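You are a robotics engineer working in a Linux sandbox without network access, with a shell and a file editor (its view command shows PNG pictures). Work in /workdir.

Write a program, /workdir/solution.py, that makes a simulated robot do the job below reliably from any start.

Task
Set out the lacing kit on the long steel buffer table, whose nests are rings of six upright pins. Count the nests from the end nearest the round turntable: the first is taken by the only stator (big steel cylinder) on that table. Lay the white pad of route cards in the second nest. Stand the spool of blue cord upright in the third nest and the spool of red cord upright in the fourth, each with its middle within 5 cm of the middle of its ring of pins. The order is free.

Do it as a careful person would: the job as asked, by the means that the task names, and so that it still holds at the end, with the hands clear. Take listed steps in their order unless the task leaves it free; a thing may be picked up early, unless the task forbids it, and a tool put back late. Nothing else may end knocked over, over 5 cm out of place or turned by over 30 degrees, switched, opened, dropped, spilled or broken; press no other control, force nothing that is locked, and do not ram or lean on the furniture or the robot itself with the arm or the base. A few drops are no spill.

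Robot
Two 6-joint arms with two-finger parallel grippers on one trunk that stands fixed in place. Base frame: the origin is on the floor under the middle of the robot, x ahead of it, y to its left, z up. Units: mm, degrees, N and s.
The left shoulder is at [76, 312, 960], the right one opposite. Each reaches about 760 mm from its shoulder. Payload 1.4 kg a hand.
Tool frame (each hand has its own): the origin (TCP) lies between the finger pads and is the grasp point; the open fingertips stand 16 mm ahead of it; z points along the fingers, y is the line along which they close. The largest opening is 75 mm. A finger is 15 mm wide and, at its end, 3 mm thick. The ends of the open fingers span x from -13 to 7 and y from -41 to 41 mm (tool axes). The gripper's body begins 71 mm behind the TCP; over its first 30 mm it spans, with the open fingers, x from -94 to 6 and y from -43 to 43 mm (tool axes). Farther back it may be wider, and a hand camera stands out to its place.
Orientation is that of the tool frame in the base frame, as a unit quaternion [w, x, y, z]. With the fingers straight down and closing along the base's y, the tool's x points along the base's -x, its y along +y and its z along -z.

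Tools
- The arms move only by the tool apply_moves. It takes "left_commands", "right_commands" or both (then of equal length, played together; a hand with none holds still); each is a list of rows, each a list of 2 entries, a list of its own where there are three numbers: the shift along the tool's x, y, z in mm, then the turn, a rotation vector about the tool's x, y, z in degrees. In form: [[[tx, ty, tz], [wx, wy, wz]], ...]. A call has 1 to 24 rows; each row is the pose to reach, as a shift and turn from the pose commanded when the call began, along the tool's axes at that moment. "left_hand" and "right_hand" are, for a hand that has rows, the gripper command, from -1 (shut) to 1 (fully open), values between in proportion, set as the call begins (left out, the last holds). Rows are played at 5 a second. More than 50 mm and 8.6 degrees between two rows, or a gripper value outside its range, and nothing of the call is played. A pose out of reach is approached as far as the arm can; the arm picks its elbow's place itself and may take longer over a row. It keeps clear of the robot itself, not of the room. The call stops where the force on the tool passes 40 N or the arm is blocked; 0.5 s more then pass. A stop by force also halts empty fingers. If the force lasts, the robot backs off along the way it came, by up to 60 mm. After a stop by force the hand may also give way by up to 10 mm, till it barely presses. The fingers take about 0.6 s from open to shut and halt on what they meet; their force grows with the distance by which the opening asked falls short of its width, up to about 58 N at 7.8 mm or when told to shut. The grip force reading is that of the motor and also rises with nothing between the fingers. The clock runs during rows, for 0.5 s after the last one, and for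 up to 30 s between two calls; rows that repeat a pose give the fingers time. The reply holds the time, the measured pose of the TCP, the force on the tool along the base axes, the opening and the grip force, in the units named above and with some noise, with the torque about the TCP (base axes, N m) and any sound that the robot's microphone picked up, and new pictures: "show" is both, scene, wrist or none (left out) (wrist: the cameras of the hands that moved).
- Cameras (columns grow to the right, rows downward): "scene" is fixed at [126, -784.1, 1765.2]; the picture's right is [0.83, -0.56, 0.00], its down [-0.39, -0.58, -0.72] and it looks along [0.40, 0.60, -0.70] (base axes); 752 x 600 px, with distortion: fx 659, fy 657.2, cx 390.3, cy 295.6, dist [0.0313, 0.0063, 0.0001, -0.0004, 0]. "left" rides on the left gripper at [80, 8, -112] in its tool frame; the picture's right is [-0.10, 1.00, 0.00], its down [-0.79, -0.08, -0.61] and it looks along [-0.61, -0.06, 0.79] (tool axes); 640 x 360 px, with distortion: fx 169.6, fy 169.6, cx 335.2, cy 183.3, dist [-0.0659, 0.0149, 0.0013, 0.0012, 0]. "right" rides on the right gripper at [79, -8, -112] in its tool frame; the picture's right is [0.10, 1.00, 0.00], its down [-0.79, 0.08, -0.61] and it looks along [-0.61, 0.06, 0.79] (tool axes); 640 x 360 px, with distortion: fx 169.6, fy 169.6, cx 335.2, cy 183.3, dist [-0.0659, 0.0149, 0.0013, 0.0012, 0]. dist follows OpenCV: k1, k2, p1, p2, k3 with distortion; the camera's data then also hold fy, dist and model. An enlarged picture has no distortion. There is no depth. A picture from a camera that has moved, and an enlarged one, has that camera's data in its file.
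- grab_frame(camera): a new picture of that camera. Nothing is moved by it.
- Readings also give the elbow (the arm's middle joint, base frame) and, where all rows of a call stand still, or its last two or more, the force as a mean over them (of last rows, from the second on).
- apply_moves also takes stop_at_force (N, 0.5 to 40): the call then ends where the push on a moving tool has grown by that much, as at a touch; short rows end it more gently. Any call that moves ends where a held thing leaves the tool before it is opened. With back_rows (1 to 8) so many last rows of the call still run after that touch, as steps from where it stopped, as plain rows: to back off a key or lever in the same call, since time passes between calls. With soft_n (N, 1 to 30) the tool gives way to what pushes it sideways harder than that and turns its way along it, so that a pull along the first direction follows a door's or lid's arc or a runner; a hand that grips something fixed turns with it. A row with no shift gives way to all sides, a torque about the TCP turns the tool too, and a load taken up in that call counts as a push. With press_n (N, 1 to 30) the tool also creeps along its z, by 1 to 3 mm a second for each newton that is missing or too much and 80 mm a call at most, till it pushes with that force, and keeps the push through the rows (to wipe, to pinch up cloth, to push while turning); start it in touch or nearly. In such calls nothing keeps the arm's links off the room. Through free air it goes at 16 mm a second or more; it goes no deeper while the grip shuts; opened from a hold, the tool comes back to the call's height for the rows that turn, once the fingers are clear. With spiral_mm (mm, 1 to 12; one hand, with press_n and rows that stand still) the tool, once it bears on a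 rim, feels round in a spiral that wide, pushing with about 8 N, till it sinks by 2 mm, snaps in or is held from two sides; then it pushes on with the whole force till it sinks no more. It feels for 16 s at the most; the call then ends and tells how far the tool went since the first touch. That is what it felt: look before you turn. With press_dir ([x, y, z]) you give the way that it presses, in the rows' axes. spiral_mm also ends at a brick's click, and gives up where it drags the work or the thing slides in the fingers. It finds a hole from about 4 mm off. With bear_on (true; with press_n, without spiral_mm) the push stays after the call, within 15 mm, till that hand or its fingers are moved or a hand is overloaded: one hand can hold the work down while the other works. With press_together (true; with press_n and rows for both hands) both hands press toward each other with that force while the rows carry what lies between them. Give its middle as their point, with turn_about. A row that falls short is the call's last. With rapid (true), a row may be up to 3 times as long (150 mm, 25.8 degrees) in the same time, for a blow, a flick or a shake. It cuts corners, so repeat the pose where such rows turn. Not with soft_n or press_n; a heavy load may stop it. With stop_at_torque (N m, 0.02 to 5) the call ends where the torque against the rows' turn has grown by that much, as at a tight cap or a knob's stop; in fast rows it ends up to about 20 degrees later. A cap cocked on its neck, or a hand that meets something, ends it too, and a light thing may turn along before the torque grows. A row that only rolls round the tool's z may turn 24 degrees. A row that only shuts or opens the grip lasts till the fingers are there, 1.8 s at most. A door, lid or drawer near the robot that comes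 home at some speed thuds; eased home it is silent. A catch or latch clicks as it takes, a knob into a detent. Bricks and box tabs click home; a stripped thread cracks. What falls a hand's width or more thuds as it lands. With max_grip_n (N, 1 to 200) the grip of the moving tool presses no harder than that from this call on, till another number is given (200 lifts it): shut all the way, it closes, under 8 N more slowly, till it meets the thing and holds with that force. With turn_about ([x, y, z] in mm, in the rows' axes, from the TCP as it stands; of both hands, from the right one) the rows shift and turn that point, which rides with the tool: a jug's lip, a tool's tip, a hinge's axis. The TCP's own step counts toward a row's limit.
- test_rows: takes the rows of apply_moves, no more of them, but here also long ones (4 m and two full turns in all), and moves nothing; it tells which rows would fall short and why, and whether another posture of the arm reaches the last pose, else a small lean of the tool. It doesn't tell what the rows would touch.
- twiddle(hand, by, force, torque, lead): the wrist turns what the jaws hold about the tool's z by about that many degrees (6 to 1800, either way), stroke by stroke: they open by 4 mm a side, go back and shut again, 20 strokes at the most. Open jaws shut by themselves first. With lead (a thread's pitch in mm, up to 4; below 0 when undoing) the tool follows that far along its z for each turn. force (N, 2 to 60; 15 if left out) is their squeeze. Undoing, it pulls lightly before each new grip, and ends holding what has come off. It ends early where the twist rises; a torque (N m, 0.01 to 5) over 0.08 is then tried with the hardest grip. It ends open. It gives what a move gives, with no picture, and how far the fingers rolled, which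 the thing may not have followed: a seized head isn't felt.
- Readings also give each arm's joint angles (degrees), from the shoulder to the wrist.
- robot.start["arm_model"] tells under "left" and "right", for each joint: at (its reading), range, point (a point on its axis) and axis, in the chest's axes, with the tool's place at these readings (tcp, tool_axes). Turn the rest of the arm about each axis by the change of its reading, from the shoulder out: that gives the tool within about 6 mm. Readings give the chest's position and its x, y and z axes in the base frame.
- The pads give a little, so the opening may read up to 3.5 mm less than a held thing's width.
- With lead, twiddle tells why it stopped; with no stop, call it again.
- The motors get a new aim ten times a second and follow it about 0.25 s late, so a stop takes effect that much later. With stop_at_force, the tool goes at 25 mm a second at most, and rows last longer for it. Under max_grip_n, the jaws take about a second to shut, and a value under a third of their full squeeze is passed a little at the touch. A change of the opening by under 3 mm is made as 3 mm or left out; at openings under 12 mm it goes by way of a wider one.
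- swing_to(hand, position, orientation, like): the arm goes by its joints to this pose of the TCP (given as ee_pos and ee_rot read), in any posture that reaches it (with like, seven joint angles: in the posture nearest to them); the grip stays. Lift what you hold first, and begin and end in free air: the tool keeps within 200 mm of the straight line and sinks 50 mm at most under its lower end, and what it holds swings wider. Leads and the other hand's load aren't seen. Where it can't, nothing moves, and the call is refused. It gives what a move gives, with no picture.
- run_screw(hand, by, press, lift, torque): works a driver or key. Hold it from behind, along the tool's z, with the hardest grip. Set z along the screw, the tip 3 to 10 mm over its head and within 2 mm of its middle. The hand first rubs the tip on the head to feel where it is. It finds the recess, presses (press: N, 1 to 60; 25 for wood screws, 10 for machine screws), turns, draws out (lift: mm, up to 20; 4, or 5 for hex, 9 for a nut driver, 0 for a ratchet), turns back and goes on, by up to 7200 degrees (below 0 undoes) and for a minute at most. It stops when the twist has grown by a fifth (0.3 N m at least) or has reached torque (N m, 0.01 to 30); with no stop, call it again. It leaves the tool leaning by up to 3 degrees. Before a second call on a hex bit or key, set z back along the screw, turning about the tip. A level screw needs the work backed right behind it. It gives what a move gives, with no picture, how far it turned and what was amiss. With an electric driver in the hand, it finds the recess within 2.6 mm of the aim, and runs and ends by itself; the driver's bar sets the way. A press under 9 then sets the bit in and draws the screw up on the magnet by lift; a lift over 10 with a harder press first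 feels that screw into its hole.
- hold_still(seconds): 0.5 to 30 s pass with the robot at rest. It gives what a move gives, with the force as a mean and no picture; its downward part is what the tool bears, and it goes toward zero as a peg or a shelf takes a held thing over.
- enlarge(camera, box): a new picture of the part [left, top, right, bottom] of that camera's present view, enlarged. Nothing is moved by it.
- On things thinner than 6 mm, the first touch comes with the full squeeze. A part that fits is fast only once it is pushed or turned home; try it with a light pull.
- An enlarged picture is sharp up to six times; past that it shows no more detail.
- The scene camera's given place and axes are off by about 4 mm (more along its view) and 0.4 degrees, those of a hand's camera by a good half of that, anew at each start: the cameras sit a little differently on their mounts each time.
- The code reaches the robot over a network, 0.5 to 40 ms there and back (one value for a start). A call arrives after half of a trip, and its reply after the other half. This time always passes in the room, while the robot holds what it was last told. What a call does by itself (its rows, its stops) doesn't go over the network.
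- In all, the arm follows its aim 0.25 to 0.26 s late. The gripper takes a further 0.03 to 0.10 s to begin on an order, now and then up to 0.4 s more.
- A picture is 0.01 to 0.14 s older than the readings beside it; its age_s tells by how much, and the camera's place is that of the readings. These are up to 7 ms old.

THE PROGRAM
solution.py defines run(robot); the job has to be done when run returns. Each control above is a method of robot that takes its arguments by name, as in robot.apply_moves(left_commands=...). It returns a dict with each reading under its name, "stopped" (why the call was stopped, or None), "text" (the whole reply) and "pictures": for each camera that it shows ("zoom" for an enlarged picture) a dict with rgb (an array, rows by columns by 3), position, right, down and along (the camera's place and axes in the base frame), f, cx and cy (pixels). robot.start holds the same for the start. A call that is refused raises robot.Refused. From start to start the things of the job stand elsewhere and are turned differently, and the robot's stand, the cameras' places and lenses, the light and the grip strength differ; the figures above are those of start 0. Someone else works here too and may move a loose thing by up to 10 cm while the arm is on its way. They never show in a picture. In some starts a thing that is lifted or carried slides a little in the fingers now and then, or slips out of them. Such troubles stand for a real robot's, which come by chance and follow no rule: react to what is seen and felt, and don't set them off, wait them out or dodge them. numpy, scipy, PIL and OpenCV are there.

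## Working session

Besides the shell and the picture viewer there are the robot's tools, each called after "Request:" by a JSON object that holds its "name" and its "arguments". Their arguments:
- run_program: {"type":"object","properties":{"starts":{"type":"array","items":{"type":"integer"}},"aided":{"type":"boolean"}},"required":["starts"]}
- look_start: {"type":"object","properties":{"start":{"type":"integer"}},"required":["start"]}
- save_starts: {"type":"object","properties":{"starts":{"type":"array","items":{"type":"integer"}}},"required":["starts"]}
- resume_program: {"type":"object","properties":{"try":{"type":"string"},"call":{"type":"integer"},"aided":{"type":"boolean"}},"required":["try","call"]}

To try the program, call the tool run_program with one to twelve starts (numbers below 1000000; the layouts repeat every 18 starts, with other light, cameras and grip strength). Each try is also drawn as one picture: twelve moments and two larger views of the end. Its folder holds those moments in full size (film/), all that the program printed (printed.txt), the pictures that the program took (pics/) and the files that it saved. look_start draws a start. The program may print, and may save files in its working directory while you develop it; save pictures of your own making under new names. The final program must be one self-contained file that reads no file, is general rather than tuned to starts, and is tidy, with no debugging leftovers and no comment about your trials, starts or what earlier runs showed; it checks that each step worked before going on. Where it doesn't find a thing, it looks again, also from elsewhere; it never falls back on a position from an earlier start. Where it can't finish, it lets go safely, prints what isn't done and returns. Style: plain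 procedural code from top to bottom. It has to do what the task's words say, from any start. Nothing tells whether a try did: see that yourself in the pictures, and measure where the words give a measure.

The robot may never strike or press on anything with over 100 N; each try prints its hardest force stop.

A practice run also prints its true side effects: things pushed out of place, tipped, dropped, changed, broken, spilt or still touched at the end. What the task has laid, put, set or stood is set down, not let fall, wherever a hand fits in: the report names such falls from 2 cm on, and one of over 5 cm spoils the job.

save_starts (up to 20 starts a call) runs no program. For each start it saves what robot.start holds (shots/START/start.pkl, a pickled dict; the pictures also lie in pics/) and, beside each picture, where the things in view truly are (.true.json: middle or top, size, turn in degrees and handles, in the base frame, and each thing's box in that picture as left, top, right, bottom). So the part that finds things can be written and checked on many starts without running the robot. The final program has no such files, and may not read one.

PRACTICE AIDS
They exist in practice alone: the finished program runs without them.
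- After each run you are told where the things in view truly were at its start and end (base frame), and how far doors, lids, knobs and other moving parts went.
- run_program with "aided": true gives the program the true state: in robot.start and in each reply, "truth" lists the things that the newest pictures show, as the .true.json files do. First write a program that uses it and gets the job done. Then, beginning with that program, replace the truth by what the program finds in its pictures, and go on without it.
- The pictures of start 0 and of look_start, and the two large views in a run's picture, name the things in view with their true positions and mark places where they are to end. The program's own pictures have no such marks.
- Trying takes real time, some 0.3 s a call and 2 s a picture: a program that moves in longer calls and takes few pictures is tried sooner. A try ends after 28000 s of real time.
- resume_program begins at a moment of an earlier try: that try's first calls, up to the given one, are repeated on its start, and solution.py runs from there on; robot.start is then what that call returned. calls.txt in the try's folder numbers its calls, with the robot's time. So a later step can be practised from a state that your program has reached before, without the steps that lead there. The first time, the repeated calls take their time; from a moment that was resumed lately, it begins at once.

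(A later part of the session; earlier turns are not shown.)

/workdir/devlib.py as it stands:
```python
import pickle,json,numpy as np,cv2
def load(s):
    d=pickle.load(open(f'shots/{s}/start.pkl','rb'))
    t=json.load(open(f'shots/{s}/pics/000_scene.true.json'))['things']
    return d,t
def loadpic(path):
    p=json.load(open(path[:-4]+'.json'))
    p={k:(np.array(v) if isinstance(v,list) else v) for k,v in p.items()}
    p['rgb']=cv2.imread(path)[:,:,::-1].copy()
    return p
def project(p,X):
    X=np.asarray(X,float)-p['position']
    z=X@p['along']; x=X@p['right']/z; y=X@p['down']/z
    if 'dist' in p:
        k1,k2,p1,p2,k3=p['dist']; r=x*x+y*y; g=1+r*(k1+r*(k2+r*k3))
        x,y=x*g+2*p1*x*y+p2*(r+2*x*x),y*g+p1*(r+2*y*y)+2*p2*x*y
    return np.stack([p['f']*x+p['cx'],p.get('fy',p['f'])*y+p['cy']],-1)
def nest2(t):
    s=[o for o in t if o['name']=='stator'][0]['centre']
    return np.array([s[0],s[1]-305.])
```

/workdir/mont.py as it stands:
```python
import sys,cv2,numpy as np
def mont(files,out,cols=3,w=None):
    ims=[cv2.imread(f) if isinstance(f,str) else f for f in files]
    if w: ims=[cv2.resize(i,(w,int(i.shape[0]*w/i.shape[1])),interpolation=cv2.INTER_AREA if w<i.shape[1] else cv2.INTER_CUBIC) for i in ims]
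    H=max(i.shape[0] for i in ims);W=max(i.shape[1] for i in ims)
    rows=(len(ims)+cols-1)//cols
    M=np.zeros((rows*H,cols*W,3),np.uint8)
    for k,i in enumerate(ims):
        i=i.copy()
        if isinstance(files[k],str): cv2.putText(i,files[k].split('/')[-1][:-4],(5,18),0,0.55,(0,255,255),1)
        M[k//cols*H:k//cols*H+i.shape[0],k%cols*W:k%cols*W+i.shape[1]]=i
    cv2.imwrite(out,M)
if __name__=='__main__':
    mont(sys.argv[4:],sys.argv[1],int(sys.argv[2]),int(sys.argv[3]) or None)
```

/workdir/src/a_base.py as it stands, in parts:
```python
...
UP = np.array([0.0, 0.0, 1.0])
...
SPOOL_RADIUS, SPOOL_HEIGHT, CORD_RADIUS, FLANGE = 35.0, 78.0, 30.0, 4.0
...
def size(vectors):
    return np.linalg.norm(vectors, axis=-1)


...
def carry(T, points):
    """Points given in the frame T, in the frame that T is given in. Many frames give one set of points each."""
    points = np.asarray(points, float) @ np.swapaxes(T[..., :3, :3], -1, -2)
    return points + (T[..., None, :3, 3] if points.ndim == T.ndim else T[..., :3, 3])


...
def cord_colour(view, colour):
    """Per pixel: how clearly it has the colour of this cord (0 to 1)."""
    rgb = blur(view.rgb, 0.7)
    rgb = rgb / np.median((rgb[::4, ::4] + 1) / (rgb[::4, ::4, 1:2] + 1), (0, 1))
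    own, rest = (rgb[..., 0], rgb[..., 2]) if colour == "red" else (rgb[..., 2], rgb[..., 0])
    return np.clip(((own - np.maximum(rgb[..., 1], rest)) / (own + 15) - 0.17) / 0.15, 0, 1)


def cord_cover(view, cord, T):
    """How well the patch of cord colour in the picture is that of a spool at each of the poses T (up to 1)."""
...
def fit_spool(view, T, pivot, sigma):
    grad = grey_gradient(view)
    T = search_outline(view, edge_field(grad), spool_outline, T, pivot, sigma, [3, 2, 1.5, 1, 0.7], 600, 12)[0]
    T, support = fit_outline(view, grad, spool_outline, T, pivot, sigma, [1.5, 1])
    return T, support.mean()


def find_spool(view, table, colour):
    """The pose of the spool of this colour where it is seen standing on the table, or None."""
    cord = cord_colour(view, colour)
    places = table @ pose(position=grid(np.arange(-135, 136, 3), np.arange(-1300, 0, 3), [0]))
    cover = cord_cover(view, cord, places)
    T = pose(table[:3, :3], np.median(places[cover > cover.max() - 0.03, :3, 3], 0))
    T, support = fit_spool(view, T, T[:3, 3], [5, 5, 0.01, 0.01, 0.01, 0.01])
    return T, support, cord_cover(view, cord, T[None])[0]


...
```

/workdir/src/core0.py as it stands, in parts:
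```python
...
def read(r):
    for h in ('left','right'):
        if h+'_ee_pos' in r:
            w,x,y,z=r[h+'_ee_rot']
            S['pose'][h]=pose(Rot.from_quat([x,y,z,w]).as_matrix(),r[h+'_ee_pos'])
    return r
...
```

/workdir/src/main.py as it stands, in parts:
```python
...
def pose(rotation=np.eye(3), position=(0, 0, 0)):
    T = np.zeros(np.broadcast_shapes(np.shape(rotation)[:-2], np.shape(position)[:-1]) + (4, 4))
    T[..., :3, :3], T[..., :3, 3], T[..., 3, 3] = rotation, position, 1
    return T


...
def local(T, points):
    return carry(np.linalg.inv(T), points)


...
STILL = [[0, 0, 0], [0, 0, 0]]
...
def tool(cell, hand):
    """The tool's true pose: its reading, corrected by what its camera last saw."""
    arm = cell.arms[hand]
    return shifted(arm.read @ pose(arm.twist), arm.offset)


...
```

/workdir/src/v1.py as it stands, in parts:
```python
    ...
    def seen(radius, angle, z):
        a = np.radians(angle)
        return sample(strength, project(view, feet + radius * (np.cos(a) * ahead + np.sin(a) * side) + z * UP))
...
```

```bash
cd /workdir; cat src/c_task.py; cat src/dbg.py build.sh off.py
```

```text
# ---------------------------------------------------------------- Keeping track of the things

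def sight(cell, view, name):
    """The pose of this thing in the view, or None."""
    if view is None:
        return None
    if name != "pad":
        return find_spool(view, cell.table, name)
    T = find_pad(view, cell.table, np.arange(-110, 111, 6), np.arange(-110, 111, 6), STATOR_TOP)
    return T if T is not None else find_pad(view, cell.table, np.arange(-90, 91, 6), np.arange(-900, -150, 6), 0)


def locate(cell, name):
    """Looks for a thing with the scene camera and then, nest by nest, with the hands. False if it isn't seen."""
    cell.things[name] = sight(cell, scene_view(cell), name)
    for hand, number in {"red": [("right", 3), ("right", 4), ("left", 2)],
                         "blue": [("left", 2), ("right", 3), ("right", 2), ("right", 4)],
                         "pad": [("left", 1), ("left", 2), ("right", 3)]}[name]:
        if cell.things[name] is None:
            view = lookout(cell, hand, carry(cell.table, nest(number)), 1280 if number == 1 else 1200)
            cell.things[name] = sight(cell, view, name)
    return cell.things[name] is not None


def in_place(cell, name):
    T = cell.things[name]
    if T is None:
        return False
    off = local(cell.table, T[:3, 3]) - nest(NEST_OF[name])
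    return size(off[:2]) < 38 and off[2] < 9 and tilt_of(T) < 5


def holding(cell, hand):
    arm = cell.arms[hand]
    return 5 < arm.width < 12 if arm.load == "pad" else 54 < arm.width < 73


def take_hold(cell, hand, name):
    """Shuts the fingers on the thing. False, with the fingers open again, if they don't hold it."""
    arm = cell.arms[hand]
    opening = arm.width
    arm.load, arm.in_hand = name, np.linalg.inv(tool(cell, hand)) @ cell.things[name]
    set_opening(cell, hand, 0)
    if not holding(cell, hand):
        print(f"The {hand} hand shut to {arm.width} mm and doesn't hold the {name}")
        let_go(cell, hand, opening)
    return arm.load is not None


def let_go(cell, hand, opening):
    arm = cell.arms[hand]
    cell.things[arm.load], arm.load = tool(cell, hand) @ arm.in_hand, None
    set_opening(cell, hand, opening)


# ---------------------------------------------------------------- The spools

# A spool is held by its top flange; a hold is the tool's pitch and how far behind the fingertips the flange lies.
HOLDS = grid(range(15, 61, 5), [28, 20, 13])


def spool_grip(foot, azimuth, hold):
    pitch, depth = hold[..., 0], hold[..., 1]
    flange = np.stack([-0.35 * depth, 0 * depth, 16 - depth], -1)
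    return pose(facing(azimuth, pitch), foot + (SPOOL_HEIGHT - FLANGE / 2) * UP) @ pose(position=-flange)


def backed_off(grip, distance, rise=0):
    """A pose on the way in to a spool. The way is shallow, so that the fingertips pass under the flange's rim."""
    return shifted(grip, (0.5 * distance + rise) * UP - 0.866 * distance * unit(grip[..., :3, 2] * [1, 1, 0]))


def raised(grip):
    """The pose in which a held spool clears the pins; the tool is pitched up a little, for the sake of its reach."""
    return shifted(grip, 85 * UP) @ pose(turn([0, -10, 0]))


def best_grips(cell, hand, colour, feet):
    """For a spool at each of these places and for each hold: how good the best grip is, and its azimuth."""
    offsets = np.arange(-56, 57, 7)
    azimuths = azimuth_of(feet - arm_base(hand))[:, None, None] + offsets + np.zeros((len(HOLDS), 1))
    grips = spool_grip(feet[:, None, None], azimuths, HOLDS[:, None])
    room_at = room_around(cell, hand, colour, FULL_OPENING)
    room = room_at(grips)
    for poses in (raised(grips), shifted(grips, 30 * UP), backed_off(grips, 25), backed_off(grips, 55),
                  backed_off(grips, 70, 45)):
        some = room > 0
        if some.any():
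            room[some] = np.minimum(room[some], room_at(poses[some]))
    merit = np.minimum(room, 22) - 0.04 * np.abs(offsets)
    merit -= 0.12 * np.abs(HOLDS[:, :1] - 48) + 0.45 * (28 - HOLDS[:, 1:])
    merit[room < 3] = -np.inf
    return merit.max(-1), np.take_along_axis(azimuths, merit.argmax(-1)[..., None], -1)[..., 0]


def free_spots(cell, colour, spots):
    """Those of the spots, given in the table's frame, where a spool can stand clear of all else."""
    feet = carry(cell.table, spots)
    return feet[gaps(shifted(cell.table, -100 * UP), obstacles(cell, colour), feet + 10 * UP) > SPOOL_RADIUS + 14]


def plan_spool(cell, colour):
    """Which hand takes the spool and how, and where and how it sets it down: in its nest or, where one arm
    doesn't reach both places well, at a spot from which the other can take it on. None if there is no way."""
    foot, middle = cell.things[colour][:3, 3], nest(NEST_OF[colour])
    goals = free_spots(cell, colour, middle + np.vstack([[0, 0, 0], circle(12, 0, 6), circle(24, 0, 8)]))
    if len(goals) == 0:
        return None
    takes = {hand: best_grips(cell, hand, colour, foot[None]) for hand in SIDE}
    ends = {hand: best_grips(cell, hand, colour, goals) for hand in SIDE}
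    off_middle = 0.25 * size(goals - carry(cell.table, middle))[:, None]
    options = [(np.minimum(takes[hand][0], ends[hand][0]) + 0.1 * ends[hand][0] - off_middle, hand, goals, ends[hand][1])
               for hand in SIDE]
    between_arms = local(cell.table, [0, 0, 0])[1] + np.arange(-130, 131, 20)
    spots = free_spots(cell, colour, grid(np.arange(-80, 61, 20), between_arms, [0]))
    if max(option[0].max() for option in options) < 12 and len(spots):
        stops = {hand: best_grips(cell, hand, colour, spots) for hand in SIDE}
        for hand in SIDE:
            onward = np.minimum(stops[other(hand)][0], ends[other(hand)][0].max(0)).max(1, keepdims=True)
            second_half = np.minimum(stops[hand][0], onward)
            options.append((np.minimum(takes[hand][0], second_half) + 0.1 * second_half - 7, hand, spots, stops[hand][1]))
    merit, hand, feet, azimuths = max(options, key=lambda option: option[0].max())
    spot, hold = np.unravel_index(merit.argmax(), merit.shape)
    if np.isinf(merit.max()):
        return None
    return SimpleNamespace(hand=hand, hold=HOLDS[hold], foot=foot, azimuth=takes[hand][1][0, hold],
                           goal=feet[spot], goal_azimuth=azimuths[spot, hold], merit=merit.max())


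def take_spool(cell, colour, plan):
    """Closes in on the spool, looking at each step, and lifts it. False if it has moved or isn't held."""
    hand = plan.hand
    grip = spool_grip(plan.foot, plan.azimuth, plan.hold)
    set_opening(cell, hand, FULL_OPENING)
    if not travel(cell, hand, backed_off(grip, 70, 45)):
        return False
    for back in (55, 25, 0):
        seen = cell.things[colour] = sight(cell, hand_view(cell, hand), colour)
        if seen is None or size(seen[:3, 3] - plan.foot) > 9:
            print(f"The {colour} spool isn't where it was")
            follow(cell, hand, [backed_off(grip, 55), backed_off(grip, 70, 45)] if back < 55 else [])
            return False
        grip = spool_grip(seen[:3, 3], plan.azimuth, plan.hold)
        aside = grip[:3, 1] * dot(grip[:3, 1], grip[:3, 3] - tool(cell, hand)[:3, 3])
        lined_up = back > 0 or settle(cell, hand, shifted(tool(cell, hand), aside), [99, 0.8, 99])
        goal = backed_off(grip, back)
        if not (lined_up and follow(cell, hand, [goal], 15) and settle(cell, hand, goal, [5, 1.2 if back else 3, 5])):
            follow(cell, hand, [backed_off(grip, 55), backed_off(grip, 70, 45)])
            return False
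    if not take_hold(cell, hand, colour):
        follow(cell, hand, [backed_off(grip, 55), backed_off(grip, 70, 45)])
        return False
    return follow(cell, hand, [shifted(grip, 30 * UP), raised(grip)], 15) and holding(cell, hand)


def check_spool(cell, hand):
    """Looks how the spool sits in the hand. False if it isn't there."""
    arm = cell.arms[hand]
    view = hand_view(cell, hand)
    if view is not None:
        T, support = fit_spool(view, arm.load, tool(cell, hand) @ arm.in_hand, [5, 5, 8, 10, 10, 0.01], [12, 8, 5, 3, 2, 1.5, 1])
        if support > 0.3:
            arm.in_hand = np.linalg.inv(tool(cell, hand)) @ T
    return holding(cell, hand)


def standing_pose(cell, hand, T, foot):
    """The tool pose, turned about like T, that stands the held spool on the table at this place."""
    axis = (T @ cell.arms[hand].in_hand)[:3, 2]
    righting = np.degrees(np.arccos(min(axis[2], 1))) * unit(np.cross(axis, UP))
    shares = np.array([1, 0.75, 0.5, 0.25, 0])
    poses = pose(turn(shares[:, None] * righting) @ T[:3, :3])
    spools = poses @ cell.arms[hand].in_hand
    poses[:, :3, 3] = foot - spools[:, :3, 3] + SPOOL_RADIUS * np.sin(np.radians(tilt_of(spools)))[:, None] * UP
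    room = room_around(cell, hand, cell.arms[hand].load, FULL_OPENING)(poses)
    return poses[(np.minimum(room, 15) - 0.4 * tilt_of(spools)).argmax()]


def lower_onto_table(cell, hand, goal):
    """Lowers what the hand holds for the last few millimetres, till it is down."""
    for depth in (2, 4, 6, 8):
        felt = not follow(cell, hand, [shifted(goal, -depth * UP)], 5, stop_at_force=15)
        height = tool(cell, hand)[2, 3] - goal[2, 3]
        if height < (5 if felt else 1.5):
            break
    return height < 10


def stand_spool(cell, colour, plan):
    """Carries the held spool to its place, stands it there and draws the hand back."""
    hand = plan.hand
    grip = spool_grip(plan.goal, plan.goal_azimuth, plan.hold)
    if not (travel(cell, hand, raised(grip)) and check_spool(cell, hand)):
        return False
    goal = standing_pose(cell, hand, grip, plan.goal)
    if not (follow(cell, hand, [raised(goal), shifted(goal, 30 * UP), shifted(goal, 15 * UP)], 20) and check_spool(cell, hand)):
        return False
    goal = standing_pose(cell, hand, grip, plan.goal)
    if not lower_onto_table(cell, hand, goal):
        return False
    let_go(cell, hand, FULL_OPENING)
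    T = tool(cell, hand)
    follow(cell, hand, [backed_off(T, 55), backed_off(T, 70, 45)], 15)
    cell.things[colour] = sight(cell, hand_view(cell, hand), colour)
    return True


def move_spool(cell, colour):
    plan = plan_spool(cell, colour)
    if plan is None:
        print(f"There is no way to move the {colour} spool")
        return False
    hand = plan.hand
    print(f"{colour} spool: {hand} hand, from {plan.foot[:2].round()} to {plan.goal[:2].round()}", plan)
    if not cell.arms[hand].calibrated:
        cell.things[colour] = sight(cell, lookout(cell, hand, plan.foot), colour)
        return False
    return park(cell, other(hand)) and take_spool(cell, colour, plan) and stand_spool(cell, colour, plan)


# ---------------------------------------------------------------- The pad

PAD_OPENING, RELEASE_OPENING = 44.0, 32.0


def along_tool(T, distance):
    return shifted(T, distance * T[..., :3, 2])


def pad_grips(cell, hand):
    """Tool poses that pinch the pad by its faces where it overhangs, best first, and how good each is."""
    P = cell.things["pad"]
    rim, outward = pad_rim(12)
    spots = np.vstack([rim - depth * outward for depth in (10, 16)])
    spot, azimuth, roll = grid(range(len(spots)), range(0, 360, 10), [-90, 90]).T
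    grips = pose(facing(azimuth, 0, roll), spots[spot.astype(int)])
    hold = (PAD_HALF - np.abs(carry(grips, [[[0, 0, 14], [-9, 0, 0], [3, 0, 0]]])))[..., :2].min((1, 2))
    good = (hold > 4) & (local(grips, rim[None])[..., 2].min(1) > -46)
    grips, hold = P @ grips[good], hold[good]
    room_at = room_around(cell, hand, "pad", PAD_OPENING)
    room = np.min([room_at(along_tool(grips, -back)) for back in (0, 35, 70)] + [room_at(shifted(grips, 25 * UP))], 0)
    merit = np.minimum(room, 12) + 0.6 * np.minimum(hold, 12) - 0.08 * size(grips[:, :3, 3] - P[:3, 3])
    order = [i for i in np.argsort(-merit) if room[i] > 4]
    return grips[order], merit[order]


def plan_laying(cell, hand, in_hand):
    """How to lay the pad in its nest, and how good that way is. The pad is stood aslant on its far edge; then
    the opened fingers sink and draw back, so that its near edge slides down the lower one."""
    sides = np.array([[1, 0, 0], [0, 1, 0], [-1, 0, 0], [0, -1, 0]])
    far = sides[(sides @ in_hand[2, :3]).argmax()]
    half = np.abs(far) @ PAD_HALF
    middle = carry(cell.table, nest(NEST_OF["pad"]))
    offset, slant = grid(range(-80, 81, 5), range(35, 71, 5)).T
    azimuth = azimuth_of(middle - arm_base(hand)) + offset
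    ahead = turn(azimuth[:, None] * UP)[:, :, 0]
    hinge = middle + half * ahead
    rotation = turn(slant[:, None] * np.cross(UP, ahead)) @ turn((azimuth - azimuth_of(far))[:, None] * UP)
    touch = pose(rotation, hinge - rotation @ (half * far - PAD_HALF * UP)) @ np.linalg.inv(in_hand)
    tip = carry(touch, [-np.array([3, np.sign(in_hand[1, 2]) * RELEASE_OPENING / 2, -16])])[:, 0]
    low = shifted(touch, ahead * (dot(hinge - tip, ahead) - 2 * half + 6) + (TABLE_Z + 13 - tip[:, 2:]) * UP)
    out = shifted(low, 3 * UP - 18 * ahead)
    steps = np.stack([shifted(touch, 75 * UP), touch, low, out, shifted(along_tool(out, -30), 50 * UP)], 1)
    room = ease(hand, gripper_balls(hand, RELEASE_OPENING), shifted(cell.table, -20 * UP), obstacles(cell, "pad"),
                np.concatenate([steps[:, :1], between(steps[:, :-1], steps[:, 1:], 2).reshape(len(steps), -1, 4, 4)], 1))
    merit = np.minimum(room.min(1), 20) - 0.15 * np.abs(slant - 55) - 0.02 * np.abs(offset)
    return steps[merit.argmax()], merit.max()


def plan_pad(cell):
    """The hand and the grip with which the pad is best taken and laid, or None."""
    options = []
    for hand in SIDE:
        grips, merits = pad_grips(cell, hand)
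        for grip, merit in zip(grips[:10], merits):
            laying = plan_laying(cell, hand, np.linalg.inv(grip) @ cell.things["pad"])[1]
            if laying > 0:
                options.append((merit + 0.5 * laying, hand, grip))
    return max(options, key=lambda option: option[0])[1:] if options else None


def take_pad(cell, hand, grip):
    """Looks at the pad from close by, pinches it and lifts it. False if it has moved or isn't held."""
    expected = cell.things["pad"]
    set_opening(cell, hand, PAD_OPENING)
    if not travel(cell, hand, shifted(along_tool(grip, -75), 70 * UP)):
        return False
    seen = cell.things["pad"] = sight(cell, hand_view(cell, hand), "pad")
    if seen is None:
        return False
    if seen[:3, 0] @ expected[:3, 0] < 0:
        seen = seen @ pose(turn(180 * UP))
    step = difference(expected, seen)
    if size(step[:3]) > 6 or size(step[3:]) > 5:
        print("The pad isn't where it was")
        return False
    grip = shifted(grip, carry(seen, local(expected, grip[:3, 3])) - grip[:3, 3])
    near = along_tool(grip, -45)
    there = follow(cell, hand, [along_tool(grip, -75), near], 20) and settle(cell, hand, near, [3, 4, 5])
    hand_view(cell, hand)
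    there = there and follow(cell, hand, [near, grip], 12) and settle(cell, hand, grip, [2.5, 2, 3])
    if not (there and take_hold(cell, hand, "pad")):
        follow(cell, hand, [along_tool(grip, -75)], 15)
        return False
    return follow(cell, hand, [shifted(grip, 25 * UP)], 10) and holding(cell, hand)


def lay_pad(cell, hand):
    """Carries the held pad to its nest, lays it there and draws the hand back."""
    arm = cell.arms[hand]
    (above, touch, low, out, away), _ = plan_laying(cell, hand, arm.in_hand)
    if not (travel(cell, hand, above) and holding(cell, hand)):
        return False
    hand_view(cell, hand)
    if not (follow(cell, hand, [above, shifted(touch, 15 * UP)], 15) and holding(cell, hand)):
        return False
    hand_view(cell, hand)
    if not (settle(cell, hand, shifted(touch, 12 * UP), [4, 4, 4]) and lower_onto_table(cell, hand, shifted(touch, 2 * UP))):
        return False
    let_go(cell, hand, RELEASE_OPENING)
    follow(cell, hand, [low, out], 8)
    follow(cell, hand, [away], 15)
    cell.things["pad"] = sight(cell, hand_view(cell, hand), "pad")
    return True


def move_pad(cell):
    plan = plan_pad(cell)
    if plan is None:
        print("There is no way to move the pad")
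        return False
    hand, grip = plan
    print(f"pad: {hand} hand, from {cell.things['pad'][:3, 3].round()}", grip)
    if not cell.arms[hand].calibrated:
        lookout(cell, hand, carry(cell.table, nest(2)))
    return park(cell, other(hand)) and take_pad(cell, hand, grip) and lay_pad(cell, hand)


# ---------------------------------------------------------------- The job

def begin(robot):
    cell = SimpleNamespace(robot=robot, table=None, things=dict.fromkeys(NEST_OF), arms={})
    for hand in SIDE:
        cell.arms[hand] = SimpleNamespace(twist=np.eye(3), offset=np.zeros(3), calibrated=False, mount_errors=[],
                                          load=None, in_hand=None, parked=True)
    note(cell, robot.start)
    for hand, arm in cell.arms.items():
        arm.rest, arm.mount = arm.read, np.linalg.inv(arm.read) @ camera_pose(robot.start["pictures"][hand])
    picture = robot.start["pictures"]["scene"]
    table = find_table(as_view(picture, camera_pose(picture)))
    level = pose(turn(azimuth_of(table[:3, 0]) * UP), carry(table, nest(3)) * [1, 1, 0] + TABLE_Z * UP)
    cell.table = level @ pose(position=-nest(3))
    cell.scene_camera = cell.table @ np.linalg.inv(table) @ camera_pose(picture)
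    return cell


def run(robot):
    cell = begin(robot)
    for _ in range(16):
        for name in NEST_OF:
            if cell.things[name] is None:
                locate(cell, name)
        left = [name for name in NEST_OF if not in_place(cell, name)]
        if not left or cell.things[left[0]] is None:
            break
        move_pad(cell) if left[0] == "pad" else move_spool(cell, left[0])
        for hand, arm in cell.arms.items():
            if arm.load:
                print("still holding", arm.load, arm.width)
                return
    for hand in SIDE:
        park(cell, hand)
    print("not done:", left)


np.set_printoptions(suppress=True,precision=1,linewidth=200)
def _wrap(name,show):
    f=globals()[name]
    def g(*a,**k):
        r=f(*a,**k)
        try: print('   .',name,show(r,*a,**k))
        except Exception as e: print('   .',name,'?',e)
        return r
    globals()[name]=g
def _p(T): return None if T is None else f"{T[:3,3]} tilt {tilt_of(T):.0f} yaw {azimuth_of(T[:3,0]):.0f}"
_wrap('sight',lambda r,c,v,n:f"{n} {_p(r)}")
_wrap('take_hold',lambda r,c,h,n:f"{r} w {c.arms[h].width} at {tool(c,h)[:3,3]} inhand {c.arms[h].in_hand[:3,3]}")
_wrap('check_spool',lambda r,c,h:f"{r} flange {carry(c.arms[h].in_hand,76*UP)} {_p(tool(c,h)@c.arms[h].in_hand)}")
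_wrap('lower_onto_table',lambda r,c,h,g:f"{r} {tool(c,h)[:3,3]-g[:3,3]}")
_wrap('plan_route',lambda r,s,g,f,t:None if r is None else f"ends {f(s):.0f} {f(g):.0f} least {route_costs(s,np.array(r[:2])[None],g,f,30)[1][0]:.0f}")
import pickle
_N=[0]
def _keep(name):
    f=globals()[name]
    def g(c,h):
        r=f(c,h);_N[0]+=1
        if r is not None:
            a=c.arms[h];v=dict(vars(r));v['rgb']=r.rgb.astype(np.uint8)
            pickle.dump(dict(view=v,table=c.table,hand=h,tool=tool(c,h),things=dict(c.things),load=a.load,in_hand=a.in_hand,width=a.width),open(f'view{_N[0]:03d}.pkl','wb'))
        print(f'   . view{_N[0]:03d}',end='')
        return r
    globals()[name]=g
_keep('hand_view')
_wrap('hand_view',lambda r,c,h:f"{h} {r is not None} tool {tool(c,h)[:3,3]} off {c.arms[h].offset} tw {Rotation.from_matrix(c.arms[h].twist).as_rotvec(degrees=True)} w {c.arms[h].width}")
#!/bin/sh
cd /workdir; cat src/a_base.py src/b_arm.py src/c_task.py > src/main.py
if [ "$1" = final ]; then cp src/main.py solution.py; else cat src/main.py src/dbg.py > solution.py; fi
exec(open('src/main.py').read())
import devlib as D,time,sys,glob,pickle
from mont import mont
np.set_printoptions(suppress=True,precision=1,linewidth=200)
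_d,_t=D.load(0);MOUNT={}
for h in SIDE:
    w,x,y,z=_d[h+'_ee_rot'];MOUNT[h]=np.linalg.inv(pose(Rotation.from_quat([x,y,z,w]).as_matrix(),_d[h+'_ee_pos']))@camera_pose(_d['pictures'][h])
def truth(s):
    _,t=D.load(s%18);c=D.nest2(t)
    sp=sorted([np.array(o['centre'])-39*UP for o in t if 'spool' in o['name'] and o['centre'][1]>-600],key=lambda c:c[1])
    return pose(position=[c[0],c[1]+305,1000]),dict(red=sp[0],blue=sp[1])
def regview(f,table):
    h='left' if 'left' in f else 'right';p=D.loadpic(f);v=as_view(p,camera_pose(p));T=v.pose@np.linalg.inv(MOUNT[h])
    t=fit_table(v,grey_gradient(v)*~hidden_by(v,T,gripper_balls(h,75)[3:])[...,None],table,carry(T,WRIST/2),[12,12,10,3,3,3])
    return None if t is None else as_view(p,table@np.linalg.inv(t)@v.pose)
def loadview(f):
    d=pickle.load(open(f,'rb'));v=SimpleNamespace(**d['view']);v.rgb=v.rgb.astype(np.float32);return v,SimpleNamespace(**d)
def draw(view,items,k=2,crop=None):
    im=cv2.resize(view.rgb[...,::-1].astype(np.uint8),None,fx=k,fy=k,interpolation=cv2.INTER_CUBIC)
    for T,outline,c in items:
        px=project(view,carry(T,outline(local(T,view.eye))[0]))
        for q in px: cv2.circle(im,tuple(((q+.5)*k-.5).round().astype(int)),1,c,-1)
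    if crop is not None:
        q=(project(view,np.array([crop[0]]))[0]+.5)*k
        im=cv2.getRectSubPix(im,(crop[1]*k,crop[2]*k),(float(q[0]),float(q[1])))
    return im
```

```bash
cd /workdir; python - <<'E'
import re
s=open('src/a_base.py').read()
s=s.replace("    return T, support, cord_cover(view, cord, T[None])[0]\n","    return T if support > 0.3 and cord_cover(view, cord, T[None])[0] > 0.5 else None\n")
open('src/a_base.py','w').write(s)
s=open('src/c_task.py').read()
s=s.replace("""        T, support = fit_spool(view, arm.load, tool(cell, hand) @ arm.in_hand, [5, 5, 8, 10, 10, 0.01], [12, 8, 5, 3, 2, 1.5, 1])
""","""        T = tool(cell, hand) @ arm.in_hand
        T, support = fit_spool(view, T, carry(T, SPOOL_HEIGHT * UP), [3, 3, 3, 4, 4, 0.01])
        print("   . held support", support, cord_cover(view, cord_colour(view, arm.load), T[None]))
""")
s=s.replace("size(seen[:3, 3] - plan.foot) > 9:","size(seen[:3, 3] - plan.foot) > 14:")
open('src/c_task.py','w').write(s)
E
./build.sh; cat t12.py; ls runs
```

```text
exec(open('off.py').read())
import os
if os.path.exists('hv.pkl'): V=pickle.load(open('hv.pkl','rb'))
else:
    V=[]
    for s,run in ((5,'008'),(2,'006'),(7,'006')):
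        table,sp=truth(s)
        for f in sorted(glob.glob(f'runs/{run}_start{s}/pics/*_[lr]*.png'))[2:(6 if s==5 else 99)]:
            V.append((f[5:],regview(f,table),table,sp))
    for s in range(54):
        table,sp=truth(s);p=D.load(s)[0]['pictures']['scene'];v=as_view(p,camera_pose(p));T=find_table(v)
        V.append((f'scene{s}',as_view(p,table@np.linalg.inv(T)@v.pose),table,sp))
    for e in V: e[1].rgb=e[1].rgb.astype(np.uint8)
    pickle.dump(V,open('hv.pkl','wb'))
R=[]
for f,v,table,sp in V:
    v.rgb=v.rgb.astype(np.float32)
    for col in sp:
        S,su,cov=find_spool(v,table,col);e=S[:3,3]-sp[col];u=unit((sp[col]-v.eye)*[1,1,0])
        R.append((f,col,size(sp[col]-v.eye),e@u,e@np.cross(UP,u),su,cov))
    v.rgb=None
good=[r for r in R if np.hypot(r[3],r[4])<15];bad=[r for r in R if np.hypot(r[3],r[4])>=15]
for r in good:
    if r[2]<300 or np.hypot(r[3],r[4])>5 or r[5]<.35 or r[6]<.65: print(r[0][-22:],r[1],'d %.0f range %.1f lat %.1f sup %.2f cov %.2f'%r[2:])
print(len(good),len(bad),np.percentile([r[5] for r in good],[5,50])*100,np.percentile([r[6] for r in good],[5,50])*100)
for r in sorted(bad,key=lambda r:-r[6])[:6]: print('BAD',r[0][-22:],r[1],'d %.0f range %.1f lat %.1f sup %.2f cov %.2f'%r[2:])
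002_start0
005_start12
005_start16
006_start2
006_start7
006_start9
007_start2
008_start5
```

Request:
{"name": "run_program", "arguments": {"starts": [5]}}

```text
start 5: the program ran to its end; ended at 60 s after 39 calls; force stops 0; side effects: spool tipped; spool was dropped, not set down; lacing cord spool was let fall 5 cm into its place; picture: runs/009_start5/film.png
truly, at the start (base frame, mm): lacing cord spool middle [482.0, -224.0, 1039.0], turned -110.0 degrees; buffer table fourth nest top [532.0, -500.0, 1000.0], turned 90.0 degrees; lacing cord spool middle [480.0, 93.0, 1039.0], turned -116.0 degrees; buffer table third nest top [532.0, -195.0, 1000.0], turned 90.0 degrees; pad of route cards middle [530.0, 350.0, 1210.0], turned 90.0 degrees; buffer table second nest top [532.0, 110.0, 1000.0], turned 90.0 degrees; stator middle [532.0, 415.0, 1152.0], turned 78.0 degrees; lacing cord spool middle [532.0, -714.0, 1039.0], turned 90.0 degrees
truly, at the end (base frame, mm): lacing cord spool middle [537.0, -502.0, 1039.0], turned -156.0 degrees; lacing cord spool middle [548.0, 141.0, 1035.0], turned -49.0 degrees; buffer table third nest top [532.0, -195.0, 1000.0], turned 90.0 degrees; pad of route cards middle [530.0, 350.0, 1210.0], turned 90.0 degrees; buffer table second nest top [532.0, 110.0, 1000.0], turned 90.0 degrees; stator middle [532.0, 415.0, 1152.0], turned 78.0 degrees
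at64(-29.99385584898228), merit=np.float64(21.19297341918945))
   . plan_route ends 94 57 least 57
   . view002   . hand_view right True tool [ 433.8 -240.7 1145.2] off [ 0.8 -2.4  9.4] tw [ 2.4 -3.1 -4.8] w 75.1
   . sight red [ 492.7 -223.8 1000. ] tilt 0 yaw -0
   . view003   . hand_view right True tool [ 452.3 -238.8 1089.9] off [ 2.1 -3.8 10.5] tw [ 2.5 -2.6 -4.7] w 75.1
   . sight red [ 491.5 -224.4 1000. ] tilt 0 yaw -0
   . view004   . hand_view right True tool [ 473.7 -229.7 1072.2] off [ 1.9 -3.6 10.1] tw [ 2.3 -2.7 -4.7] w 75.1
   . sight red [ 491.6 -224.4 1000. ] tilt 0 yaw -0
   . take_hold True w 66.6 at [ 496.9 -222.7 1058.8] inhand [52.7 -0.3 25.2]
   . plan_route ends 29 45 least 31
   . view005   . hand_view right True tool [ 528.5 -498.  1138.2] off [-6.6 -2.5  7.8] tw [ 1.6 -2.7 -3.8] w 66.6
   . held support 0.5064943060908282 [0.8]
   . check_spool True flange [-11.5   0.9 -10.6] [ 522.3 -493.2 1076.8] tilt 2 yaw -47
   . view006   . hand_view right True tool [ 548.1 -511.4 1089.2] off [-6.9 -5.1  8.1] tw [ 1.8 -2.3 -3.5] w 66.6
   . held support 0.5832938347093239 [0.8]
   . check_spool True flange [-10.5  -0.  -14. ] [ 544.4 -506.8 1028.6] tilt 3 yaw -48
   . lower_onto_table True [ 3.3 -1.3  0.9]
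   . view007   . hand_view right True tool [ 500.2 -478.5 1141.9] off [-6.5 -4.8  8.4] tw [ 2.  -2.8 -3.5] w 75.1
   . sight red [ 545.1 -505.7 1000. ] tilt 0 yaw -0
blue spool: right hand, from [489.  90.] to [ 538. -197.] namespace(hand='right', hold=array([30., 28.]), foot=array([ 489.4,   89.8, 1000. ]), azimuth=np.float64(21.22765768875938), goal=array([ 538.3, -197.1, 1000. ]), goal_azimuth=np.float64(-29.85824432315246), merit=np.float64(19.976))
   . plan_route ends 57 57 least 54
   . view008   . hand_view right True tool [ 446.9   76.4 1147.8] off [ 0.9  3.5 10.8] tw [ 1.6 -3.4 -3.7] w 75.1
   . sight blue [ 491.9   93.  1000. ] tilt 0 yaw -0
   . view009   . hand_view right True tool [ 453.5   81.  1084.9] off [ 0.8  5.3 10.5] tw [ 1.4 -3.  -3.9] w 75.1
   . sight blue [ 491.4   92.9 1000. ] tilt 0 yaw -0
   . view010   . hand_view right True tool [ 475.    85.2 1079.1] off [ 1.   4.6 10.7] tw [ 1.4 -3.  -3.9] w 75.1
   . sight blue [ 491.2   92.9 1000. ] tilt 0 yaw -0
   . take_hold True w 67.0 at [ 494.2   93.6 1060.3] inhand [53.4  0.  27.9]
   . plan_route ends 39 45 least 34
The right arm stopped: stopped in row 1 (right hand): the held thing left the tool; the commanded pose is now the measured one
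still holding blue 0.0
```

```bash
cd /workdir; cat runs/009_start5/printed.txt | cut -c1-260; cat runs/009_start5/calls.txt | cut -c1-200 | tail -20; ls runs/009_start5 runs/009_start5/pics runs/009_start5/film
```

```text
   . sight red [ 488.6 -227.5 1000. ] tilt 0 yaw -0
   . sight blue [ 489.4   89.8 1000. ] tilt 0 yaw -0
   . sight pad [ 543.1  355.5 1207.6] tilt 1 yaw 92
red spool: right hand, from [ 489. -228.] to [ 536. -502.] namespace(hand='right', hold=array([45., 28.]), foot=array([ 488.6, -227.5, 1000. ]), azimuth=np.float64(30.596647465596984), goal=array([ 536.2, -502.1, 1000. ]), goal_azimuth=np.float64(-22.993855848
   . plan_route ends 16 86 least 20
   . view001   . hand_view right True tool [ 390.8 -246.3 1212.2] off [-0.2 -2.8 10.7] tw [ 2.3 -3.3 -4.1] w 75.1
   . sight red [ 486.7 -225.8 1000. ] tilt 0 yaw -0
red spool: right hand, from [ 487. -226.] to [ 536. -502.] namespace(hand='right', hold=array([30., 28.]), foot=array([ 486.7, -225.8, 1000. ]), azimuth=np.float64(16.870157420213488), goal=array([ 536.2, -502.1, 1000. ]), goal_azimuth=np.float64(-29.993855848
   . plan_route ends 94 57 least 57
   . view002   . hand_view right True tool [ 433.8 -240.7 1145.2] off [ 0.8 -2.4  9.4] tw [ 2.4 -3.1 -4.8] w 75.1
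   . sight red [ 492.7 -223.8 1000. ] tilt 0 yaw -0
   . view003   . hand_view right True tool [ 452.3 -238.8 1089.9] off [ 2.1 -3.8 10.5] tw [ 2.5 -2.6 -4.7] w 75.1
   . sight red [ 491.5 -224.4 1000. ] tilt 0 yaw -0
   . view004   . hand_view right True tool [ 473.7 -229.7 1072.2] off [ 1.9 -3.6 10.1] tw [ 2.3 -2.7 -4.7] w 75.1
   . sight red [ 491.6 -224.4 1000. ] tilt 0 yaw -0
   . take_hold True w 66.6 at [ 496.9 -222.7 1058.8] inhand [52.7 -0.3 25.2]
   . plan_route ends 29 45 least 31
   . view005   . hand_view right True tool [ 528.5 -498.  1138.2] off [-6.6 -2.5  7.8] tw [ 1.6 -2.7 -3.8] w 66.6
   . held support 0.5064943060908282 [0.8]
   . check_spool True flange [-11.5   0.9 -10.6] [ 522.3 -493.2 1076.8] tilt 2 yaw -47
   . view006   . hand_view right True tool [ 548.1 -511.4 1089.2] off [-6.9 -5.1  8.1] tw [ 1.8 -2.3 -3.5] w 66.6
   . held support 0.5832938347093239 [0.8]
   . check_spool True flange [-10.5  -0.  -14. ] [ 544.4 -506.8 1028.6] tilt 3 yaw -48
   . lower_onto_table True [ 3.3 -1.3  0.9]
   . view007   . hand_view right True tool [ 500.2 -478.5 1141.9] off [-6.5 -4.8  8.4] tw [ 2.  -2.8 -3.5] w 75.1
   . sight red [ 545.1 -505.7 1000. ] tilt 0 yaw -0
blue spool: right hand, from [489.  90.] to [ 538. -197.] namespace(hand='right', hold=array([30., 28.]), foot=array([ 489.4,   89.8, 1000. ]), azimuth=np.float64(21.22765768875938), goal=array([ 538.3, -197.1, 1000. ]), goal_azimuth=np.float64(-29.85824432315
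   . plan_route ends 57 57 least 54
   . view008   . hand_view right True tool [ 446.9   76.4 1147.8] off [ 0.9  3.5 10.8] tw [ 1.6 -3.4 -3.7] w 75.1
   . sight blue [ 491.9   93.  1000. ] tilt 0 yaw -0
   . view009   . hand_view right True tool [ 453.5   81.  1084.9] off [ 0.8  5.3 10.5] tw [ 1.4 -3.  -3.9] w 75.1
   . sight blue [ 491.4   92.9 1000. ] tilt 0 yaw -0
   . view010   . hand_view right True tool [ 475.    85.2 1079.1] off [ 1.   4.6 10.7] tw [ 1.4 -3.  -3.9] w 75.1
   . sight blue [ 491.2   92.9 1000. ] tilt 0 yaw -0
   . take_hold True w 67.0 at [ 494.2   93.6 1060.3] inhand [53.4  0.  27.9]
   . plan_route ends 39 45 least 34
The right arm stopped: stopped in row 1 (right hand): the held thing left the tool; the commanded pose is now the measured one
still holding blue 0.0
20 31.8 s apply_moves
21 34.2 s apply_moves
22 34.9 s apply_moves
23 35.8 s apply_moves
24 38.0 s apply_moves
25 38.7 s apply_moves
26 40.9 s apply_moves
27 45.0 s apply_moves
28 45.8 s apply_moves
29 48.0 s apply_moves
30 48.7 s apply_moves
31 49.4 s apply_moves
32 50.9 s apply_moves
33 51.7 s apply_moves
34 52.4 s apply_moves
35 54.0 s apply_moves
36 55.0 s apply_moves
37 56.4 s apply_moves
38 58.3 s apply_moves
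39 59.9 s apply_moves
runs/009_start5:
calls.txt
film
film.png
pics
printed.txt
solution.py
view001.pkl
view002.pkl
view003.pkl
view004.pkl
view005.pkl
view006.pkl
view007.pkl
view008.pkl
view009.pkl
view010.pkl

runs/009_start5/film:
00_0s.png
01_2s.png
02_2s.png
03_8s.png
04_15s.png
05_21s.png
06_28s.png
07_34s.png
08_41s.png
09_54s.png
10_60s.png
11_60s.png

runs/009_start5/pics:
000_left.json
000_left.png
000_right.json
000_right.png
000_scene.json
000_scene.png
001_scene.json
001_scene.png
002_scene.json
002_scene.png
003_scene.json
003_scene.png
006_right.json
006_right.png
009_right.json
009_right.png
012_right.json
012_right.png
014_right.json
014_right.png
022_right.json
022_right.png
024_right.json
024_right.png
030_right.json
030_right.png
034_right.json
034_right.png
038_right.json
038_right.png
041_right.json
041_right.png
```

View /workdir/runs/009_start5/film.png

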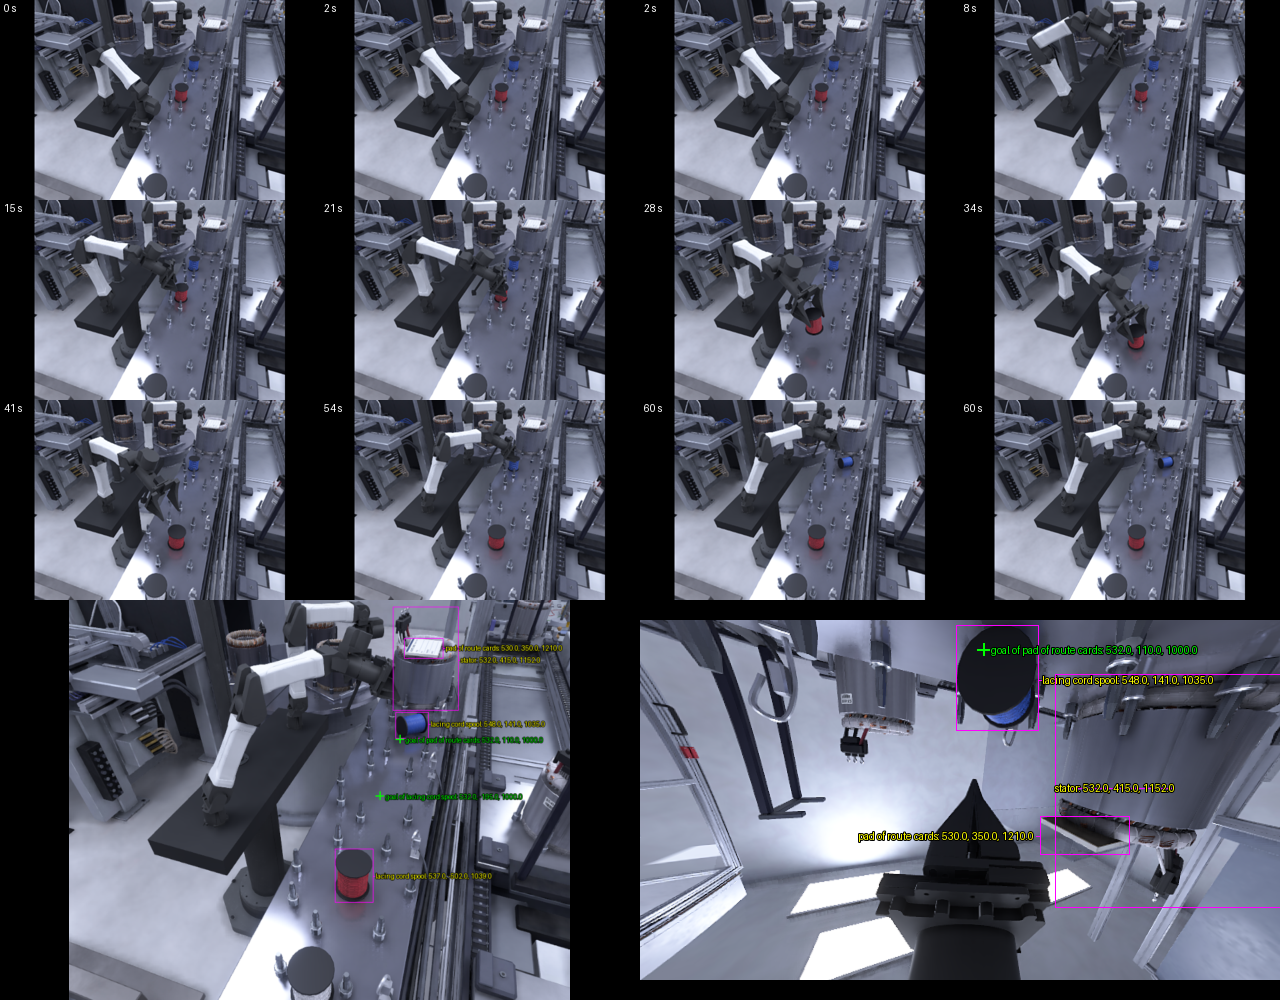

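```bash
cd /workdir; cat src/main.py > solution.py; cat >> solution.py <<'E'

np.set_printoptions(suppress=True,precision=1,linewidth=200)
def run(robot):
    def rep(r,tag):
        w,x,y,z=r['right_ee_rot'];T=pose(Rotation.from_quat([x,y,z,w]).as_matrix(),r['right_ee_pos'])
        print(tag,r['time_s'],r['stopped'],'w',r['right_gripper_width'],'gf',r['right_grip_force'],'F',r['right_contact_force'],T[:3,3])
        for o in r.get('truth',[]):
            if 'spool' in o['name'] and o['centre'][1]>0: print('    ',o, local(T,o['centre']))
        return T
    T=rep(robot.start,'start')
    T=rep(robot.apply_moves(right_commands=[STILL],show='both'),'still')
    for i in range(6):
        d=T[:3,:3].T@(15*UP)
        T=rep(robot.apply_moves(right_commands=[[d.tolist(),[0,0,0]]],show='both'),'up')
    for i in range(3):
        rep(robot.apply_moves(right_commands=[STILL]*5,show='both'),'still')
E
```

```text
(no output)
```

Request:
{"name": "resume_program", "arguments": {"try": "009_start5", "call": 37, "aided": true}}

```text
start 5: the program ran to its end; ended at 67 s after 10 calls; force stops 0; side effects: lacing cord spool was let fall 5 cm into its place; picture: runs/010_start5/film.png
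truly, at the start (base frame, mm): lacing cord spool middle [482.0, -224.0, 1039.0], turned -110.0 degrees; buffer table fourth nest top [532.0, -500.0, 1000.0], turned 90.0 degrees; lacing cord spool middle [480.0, 93.0, 1039.0], turned -116.0 degrees; buffer table third nest top [532.0, -195.0, 1000.0], turned 90.0 degrees; pad of route cards middle [530.0, 350.0, 1210.0], turned 90.0 degrees; buffer table second nest top [532.0, 110.0, 1000.0], turned 90.0 degrees; stator middle [532.0, 415.0, 1152.0], turned 78.0 degrees; lacing cord spool middle [532.0, -714.0, 1039.0], turned 90.0 degrees
truly, at the end (base frame, mm): lacing cord spool middle [537.0, -502.0, 1039.0], turned -156.0 degrees; lacing cord spool middle [497.0, 122.0, 1039.0], turned -114.0 degrees; buffer table third nest top [532.0, -195.0, 1000.0], turned 90.0 degrees; pad of route cards middle [530.0, 350.0, 1210.0], turned 90.0 degrees; buffer table second nest top [532.0, 110.0, 1000.0], turned 90.0 degrees; stator middle [532.0, 415.0, 1152.0], turned 78.0 degrees
-5.0, -3.9, 0.6] [ 493.1   89.  1049.6]
     {'name': 'lacing cord spool', 'centre': [480.0, 93.0, 1039.0], 'size': [70.0, 70.0, 78.0], 'yaw': -116.0, 'tilt': 0, 'foot_top_z': [1000.0, 1078.0]} [15.3  7.5 -3. ]
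up 58.0 None w 67.0 gf 51.3 F [-9.0, -8.8, -6.9] [ 491.2   88.3 1052.5]
     {'name': 'lacing cord spool', 'centre': [479.0, 91.0, 1042.0], 'size': [70.0, 70.0, 78.0], 'yaw': -116.0, 'tilt': 2, 'foot_top_z': [1001.0, 1082.0]} [14.9  6.1 -2.4]
up 58.9 None w 67.0 gf 50.8 F [-9.5, -9.3, -8.0] [ 492.7   88.3 1069.8]
     {'name': 'lacing cord spool', 'centre': [480.0, 92.0, 1059.0], 'size': [70.0, 70.0, 78.0], 'yaw': -116.0, 'tilt': 1, 'foot_top_z': [1019.0, 1099.0]} [15.3  7.2 -2.4]
up 59.6 None w 67.0 gf 51.2 F [-1.6, -1.9, -3.3] [ 492.1   87.4 1087.1]
     {'name': 'lacing cord spool', 'centre': [479.0, 91.0, 1076.0], 'size': [70.0, 70.0, 78.0], 'yaw': -116.0, 'tilt': 1, 'foot_top_z': [1036.0, 1116.0]} [15.8  7.2 -2.6]
up 60.4 None w 67.0 gf 50.6 F [-7.7, -7.6, -8.7] [ 492.1   88.1 1100.8]
     {'name': 'lacing cord spool', 'centre': [479.0, 91.0, 1090.0], 'size': [70.0, 70.0, 78.0], 'yaw': -116.0, 'tilt': 1, 'foot_top_z': [1050.0, 1130.0]} [15.6  6.6 -3. ]
up 61.1 None w 60.3 gf 0.0 F [-0.3, 0.2, -0.8] [ 493.6   89.4 1119.2]
     {'name': 'lacing cord spool', 'centre': [492.0, 113.0, 1059.0], 'size': [70.0, 70.0, 78.0], 'yaw': -115.0, 'tilt': 7, 'foot_top_z': [1016.0, 1102.0]} [47.4 18.5 39.9]
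up 62.1 stopped in row 1 (right hand): the held thing left the tool; the commanded pose is now the measured one w 0.0 gf 39.1 F [-0.3, 0.0, -0.6] [ 493.1   90.  1127.3]
     {'name': 'lacing cord spool', 'centre': [497.0, 122.0, 1039.0], 'size': [70.0, 70.0, 78.0], 'yaw': -114.0, 'tilt': 0, 'foot_top_z': [1000.0, 1078.0]} [68.  21.7 61.2]
still 63.6 None w 0.0 gf 40.0 F [-0.7, -0.6, 0.8] [ 493.1   90.  1127.2]
     {'name': 'lacing cord spool', 'centre': [497.0, 122.0, 1039.0], 'size': [70.0, 70.0, 78.0], 'yaw': -114.0, 'tilt': 0, 'foot_top_z': [1000.0, 1078.0]} [67.9 21.8 61.1]
still 65.2 None w 0.0 gf 39.2 F [0.0, -0.4, 0.4] [ 493.1   90.  1127.1]
     {'name': 'lacing cord spool', 'centre': [497.0, 122.0, 1039.0], 'size': [70.0, 70.0, 78.0], 'yaw': -114.0, 'tilt': 0, 'foot_top_z': [1000.0, 1078.0]} [67.7 21.8 61.2]
still 66.8 None w 0.0 gf 39.6 F [-0.2, -0.9, 0.7] [ 493.1   90.  1127. ]
     {'name': 'lacing cord spool', 'centre': [497.0, 122.0, 1039.0], 'size': [70.0, 70.0, 78.0], 'yaw': -114.0, 'tilt': 0, 'foot_top_z': [1000.0, 1078.0]} [67.6 21.8 61.1]
```

```bash
cd /workdir; head -12 runs/010_start5/printed.txt | cut -c1-200; ls runs/010_start5/pics; python mont.py pics/m.png 3 640 $(ls runs/010_start5/pics/*_right.png | sed -n '2,10p')
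```

```text
start 56.4 None w 67.0 gf 51.2 F [-4.3, -4.0, -0.4] [ 493.1   89.  1049.6]
     {'name': 'lacing cord spool', 'centre': [480.0, 93.0, 1039.0], 'size': [70.0, 70.0, 78.0], 'yaw': -116.0, 'tilt': 0, 'foot_top_z': [1000.0, 1078.0]} [15.3  7.5 -3. ]
still 57.1 None w 67.0 gf 51.4 F [-5.0, -3.9, 0.6] [ 493.1   89.  1049.6]
     {'name': 'lacing cord spool', 'centre': [480.0, 93.0, 1039.0], 'size': [70.0, 70.0, 78.0], 'yaw': -116.0, 'tilt': 0, 'foot_top_z': [1000.0, 1078.0]} [15.3  7.5 -3. ]
up 58.0 None w 67.0 gf 51.3 F [-9.0, -8.8, -6.9] [ 491.2   88.3 1052.5]
     {'name': 'lacing cord spool', 'centre': [479.0, 91.0, 1042.0], 'size': [70.0, 70.0, 78.0], 'yaw': -116.0, 'tilt': 2, 'foot_top_z': [1001.0, 1082.0]} [14.9  6.1 -2.4]
up 58.9 None w 67.0 gf 50.8 F [-9.5, -9.3, -8.0] [ 492.7   88.3 1069.8]
     {'name': 'lacing cord spool', 'centre': [480.0, 92.0, 1059.0], 'size': [70.0, 70.0, 78.0], 'yaw': -116.0, 'tilt': 1, 'foot_top_z': [1019.0, 1099.0]} [15.3  7.2 -2.4]
up 59.6 None w 67.0 gf 51.2 F [-1.6, -1.9, -3.3] [ 492.1   87.4 1087.1]
     {'name': 'lacing cord spool', 'centre': [479.0, 91.0, 1076.0], 'size': [70.0, 70.0, 78.0], 'yaw': -116.0, 'tilt': 1, 'foot_top_z': [1036.0, 1116.0]} [15.8  7.2 -2.6]
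up 60.4 None w 67.0 gf 50.6 F [-7.7, -7.6, -8.7] [ 492.1   88.1 1100.8]
     {'name': 'lacing cord spool', 'centre': [479.0, 91.0, 1090.0], 'size': [70.0, 70.0, 78.0], 'yaw': -116.0, 'tilt': 1, 'foot_top_z': [1050.0, 1130.0]} [15.6  6.6 -3. ]
047_right.json
047_right.png
047_scene.json
047_scene.png
048_right.json
048_right.png
048_scene.json
048_scene.png
049_right.json
049_right.png
049_scene.json
049_scene.png
050_right.json
050_right.png
050_scene.json
050_scene.png
051_right.json
051_right.png
051_scene.json
051_scene.png
052_right.json
052_right.png
052_scene.json
052_scene.png
053_right.json
053_right.png
053_scene.json
053_scene.png
054_right.json
054_right.png
054_scene.json
054_scene.png
055_right.json
055_right.png
055_scene.json
055_scene.png
056_right.json
056_right.png
056_scene.json
056_scene.png
```

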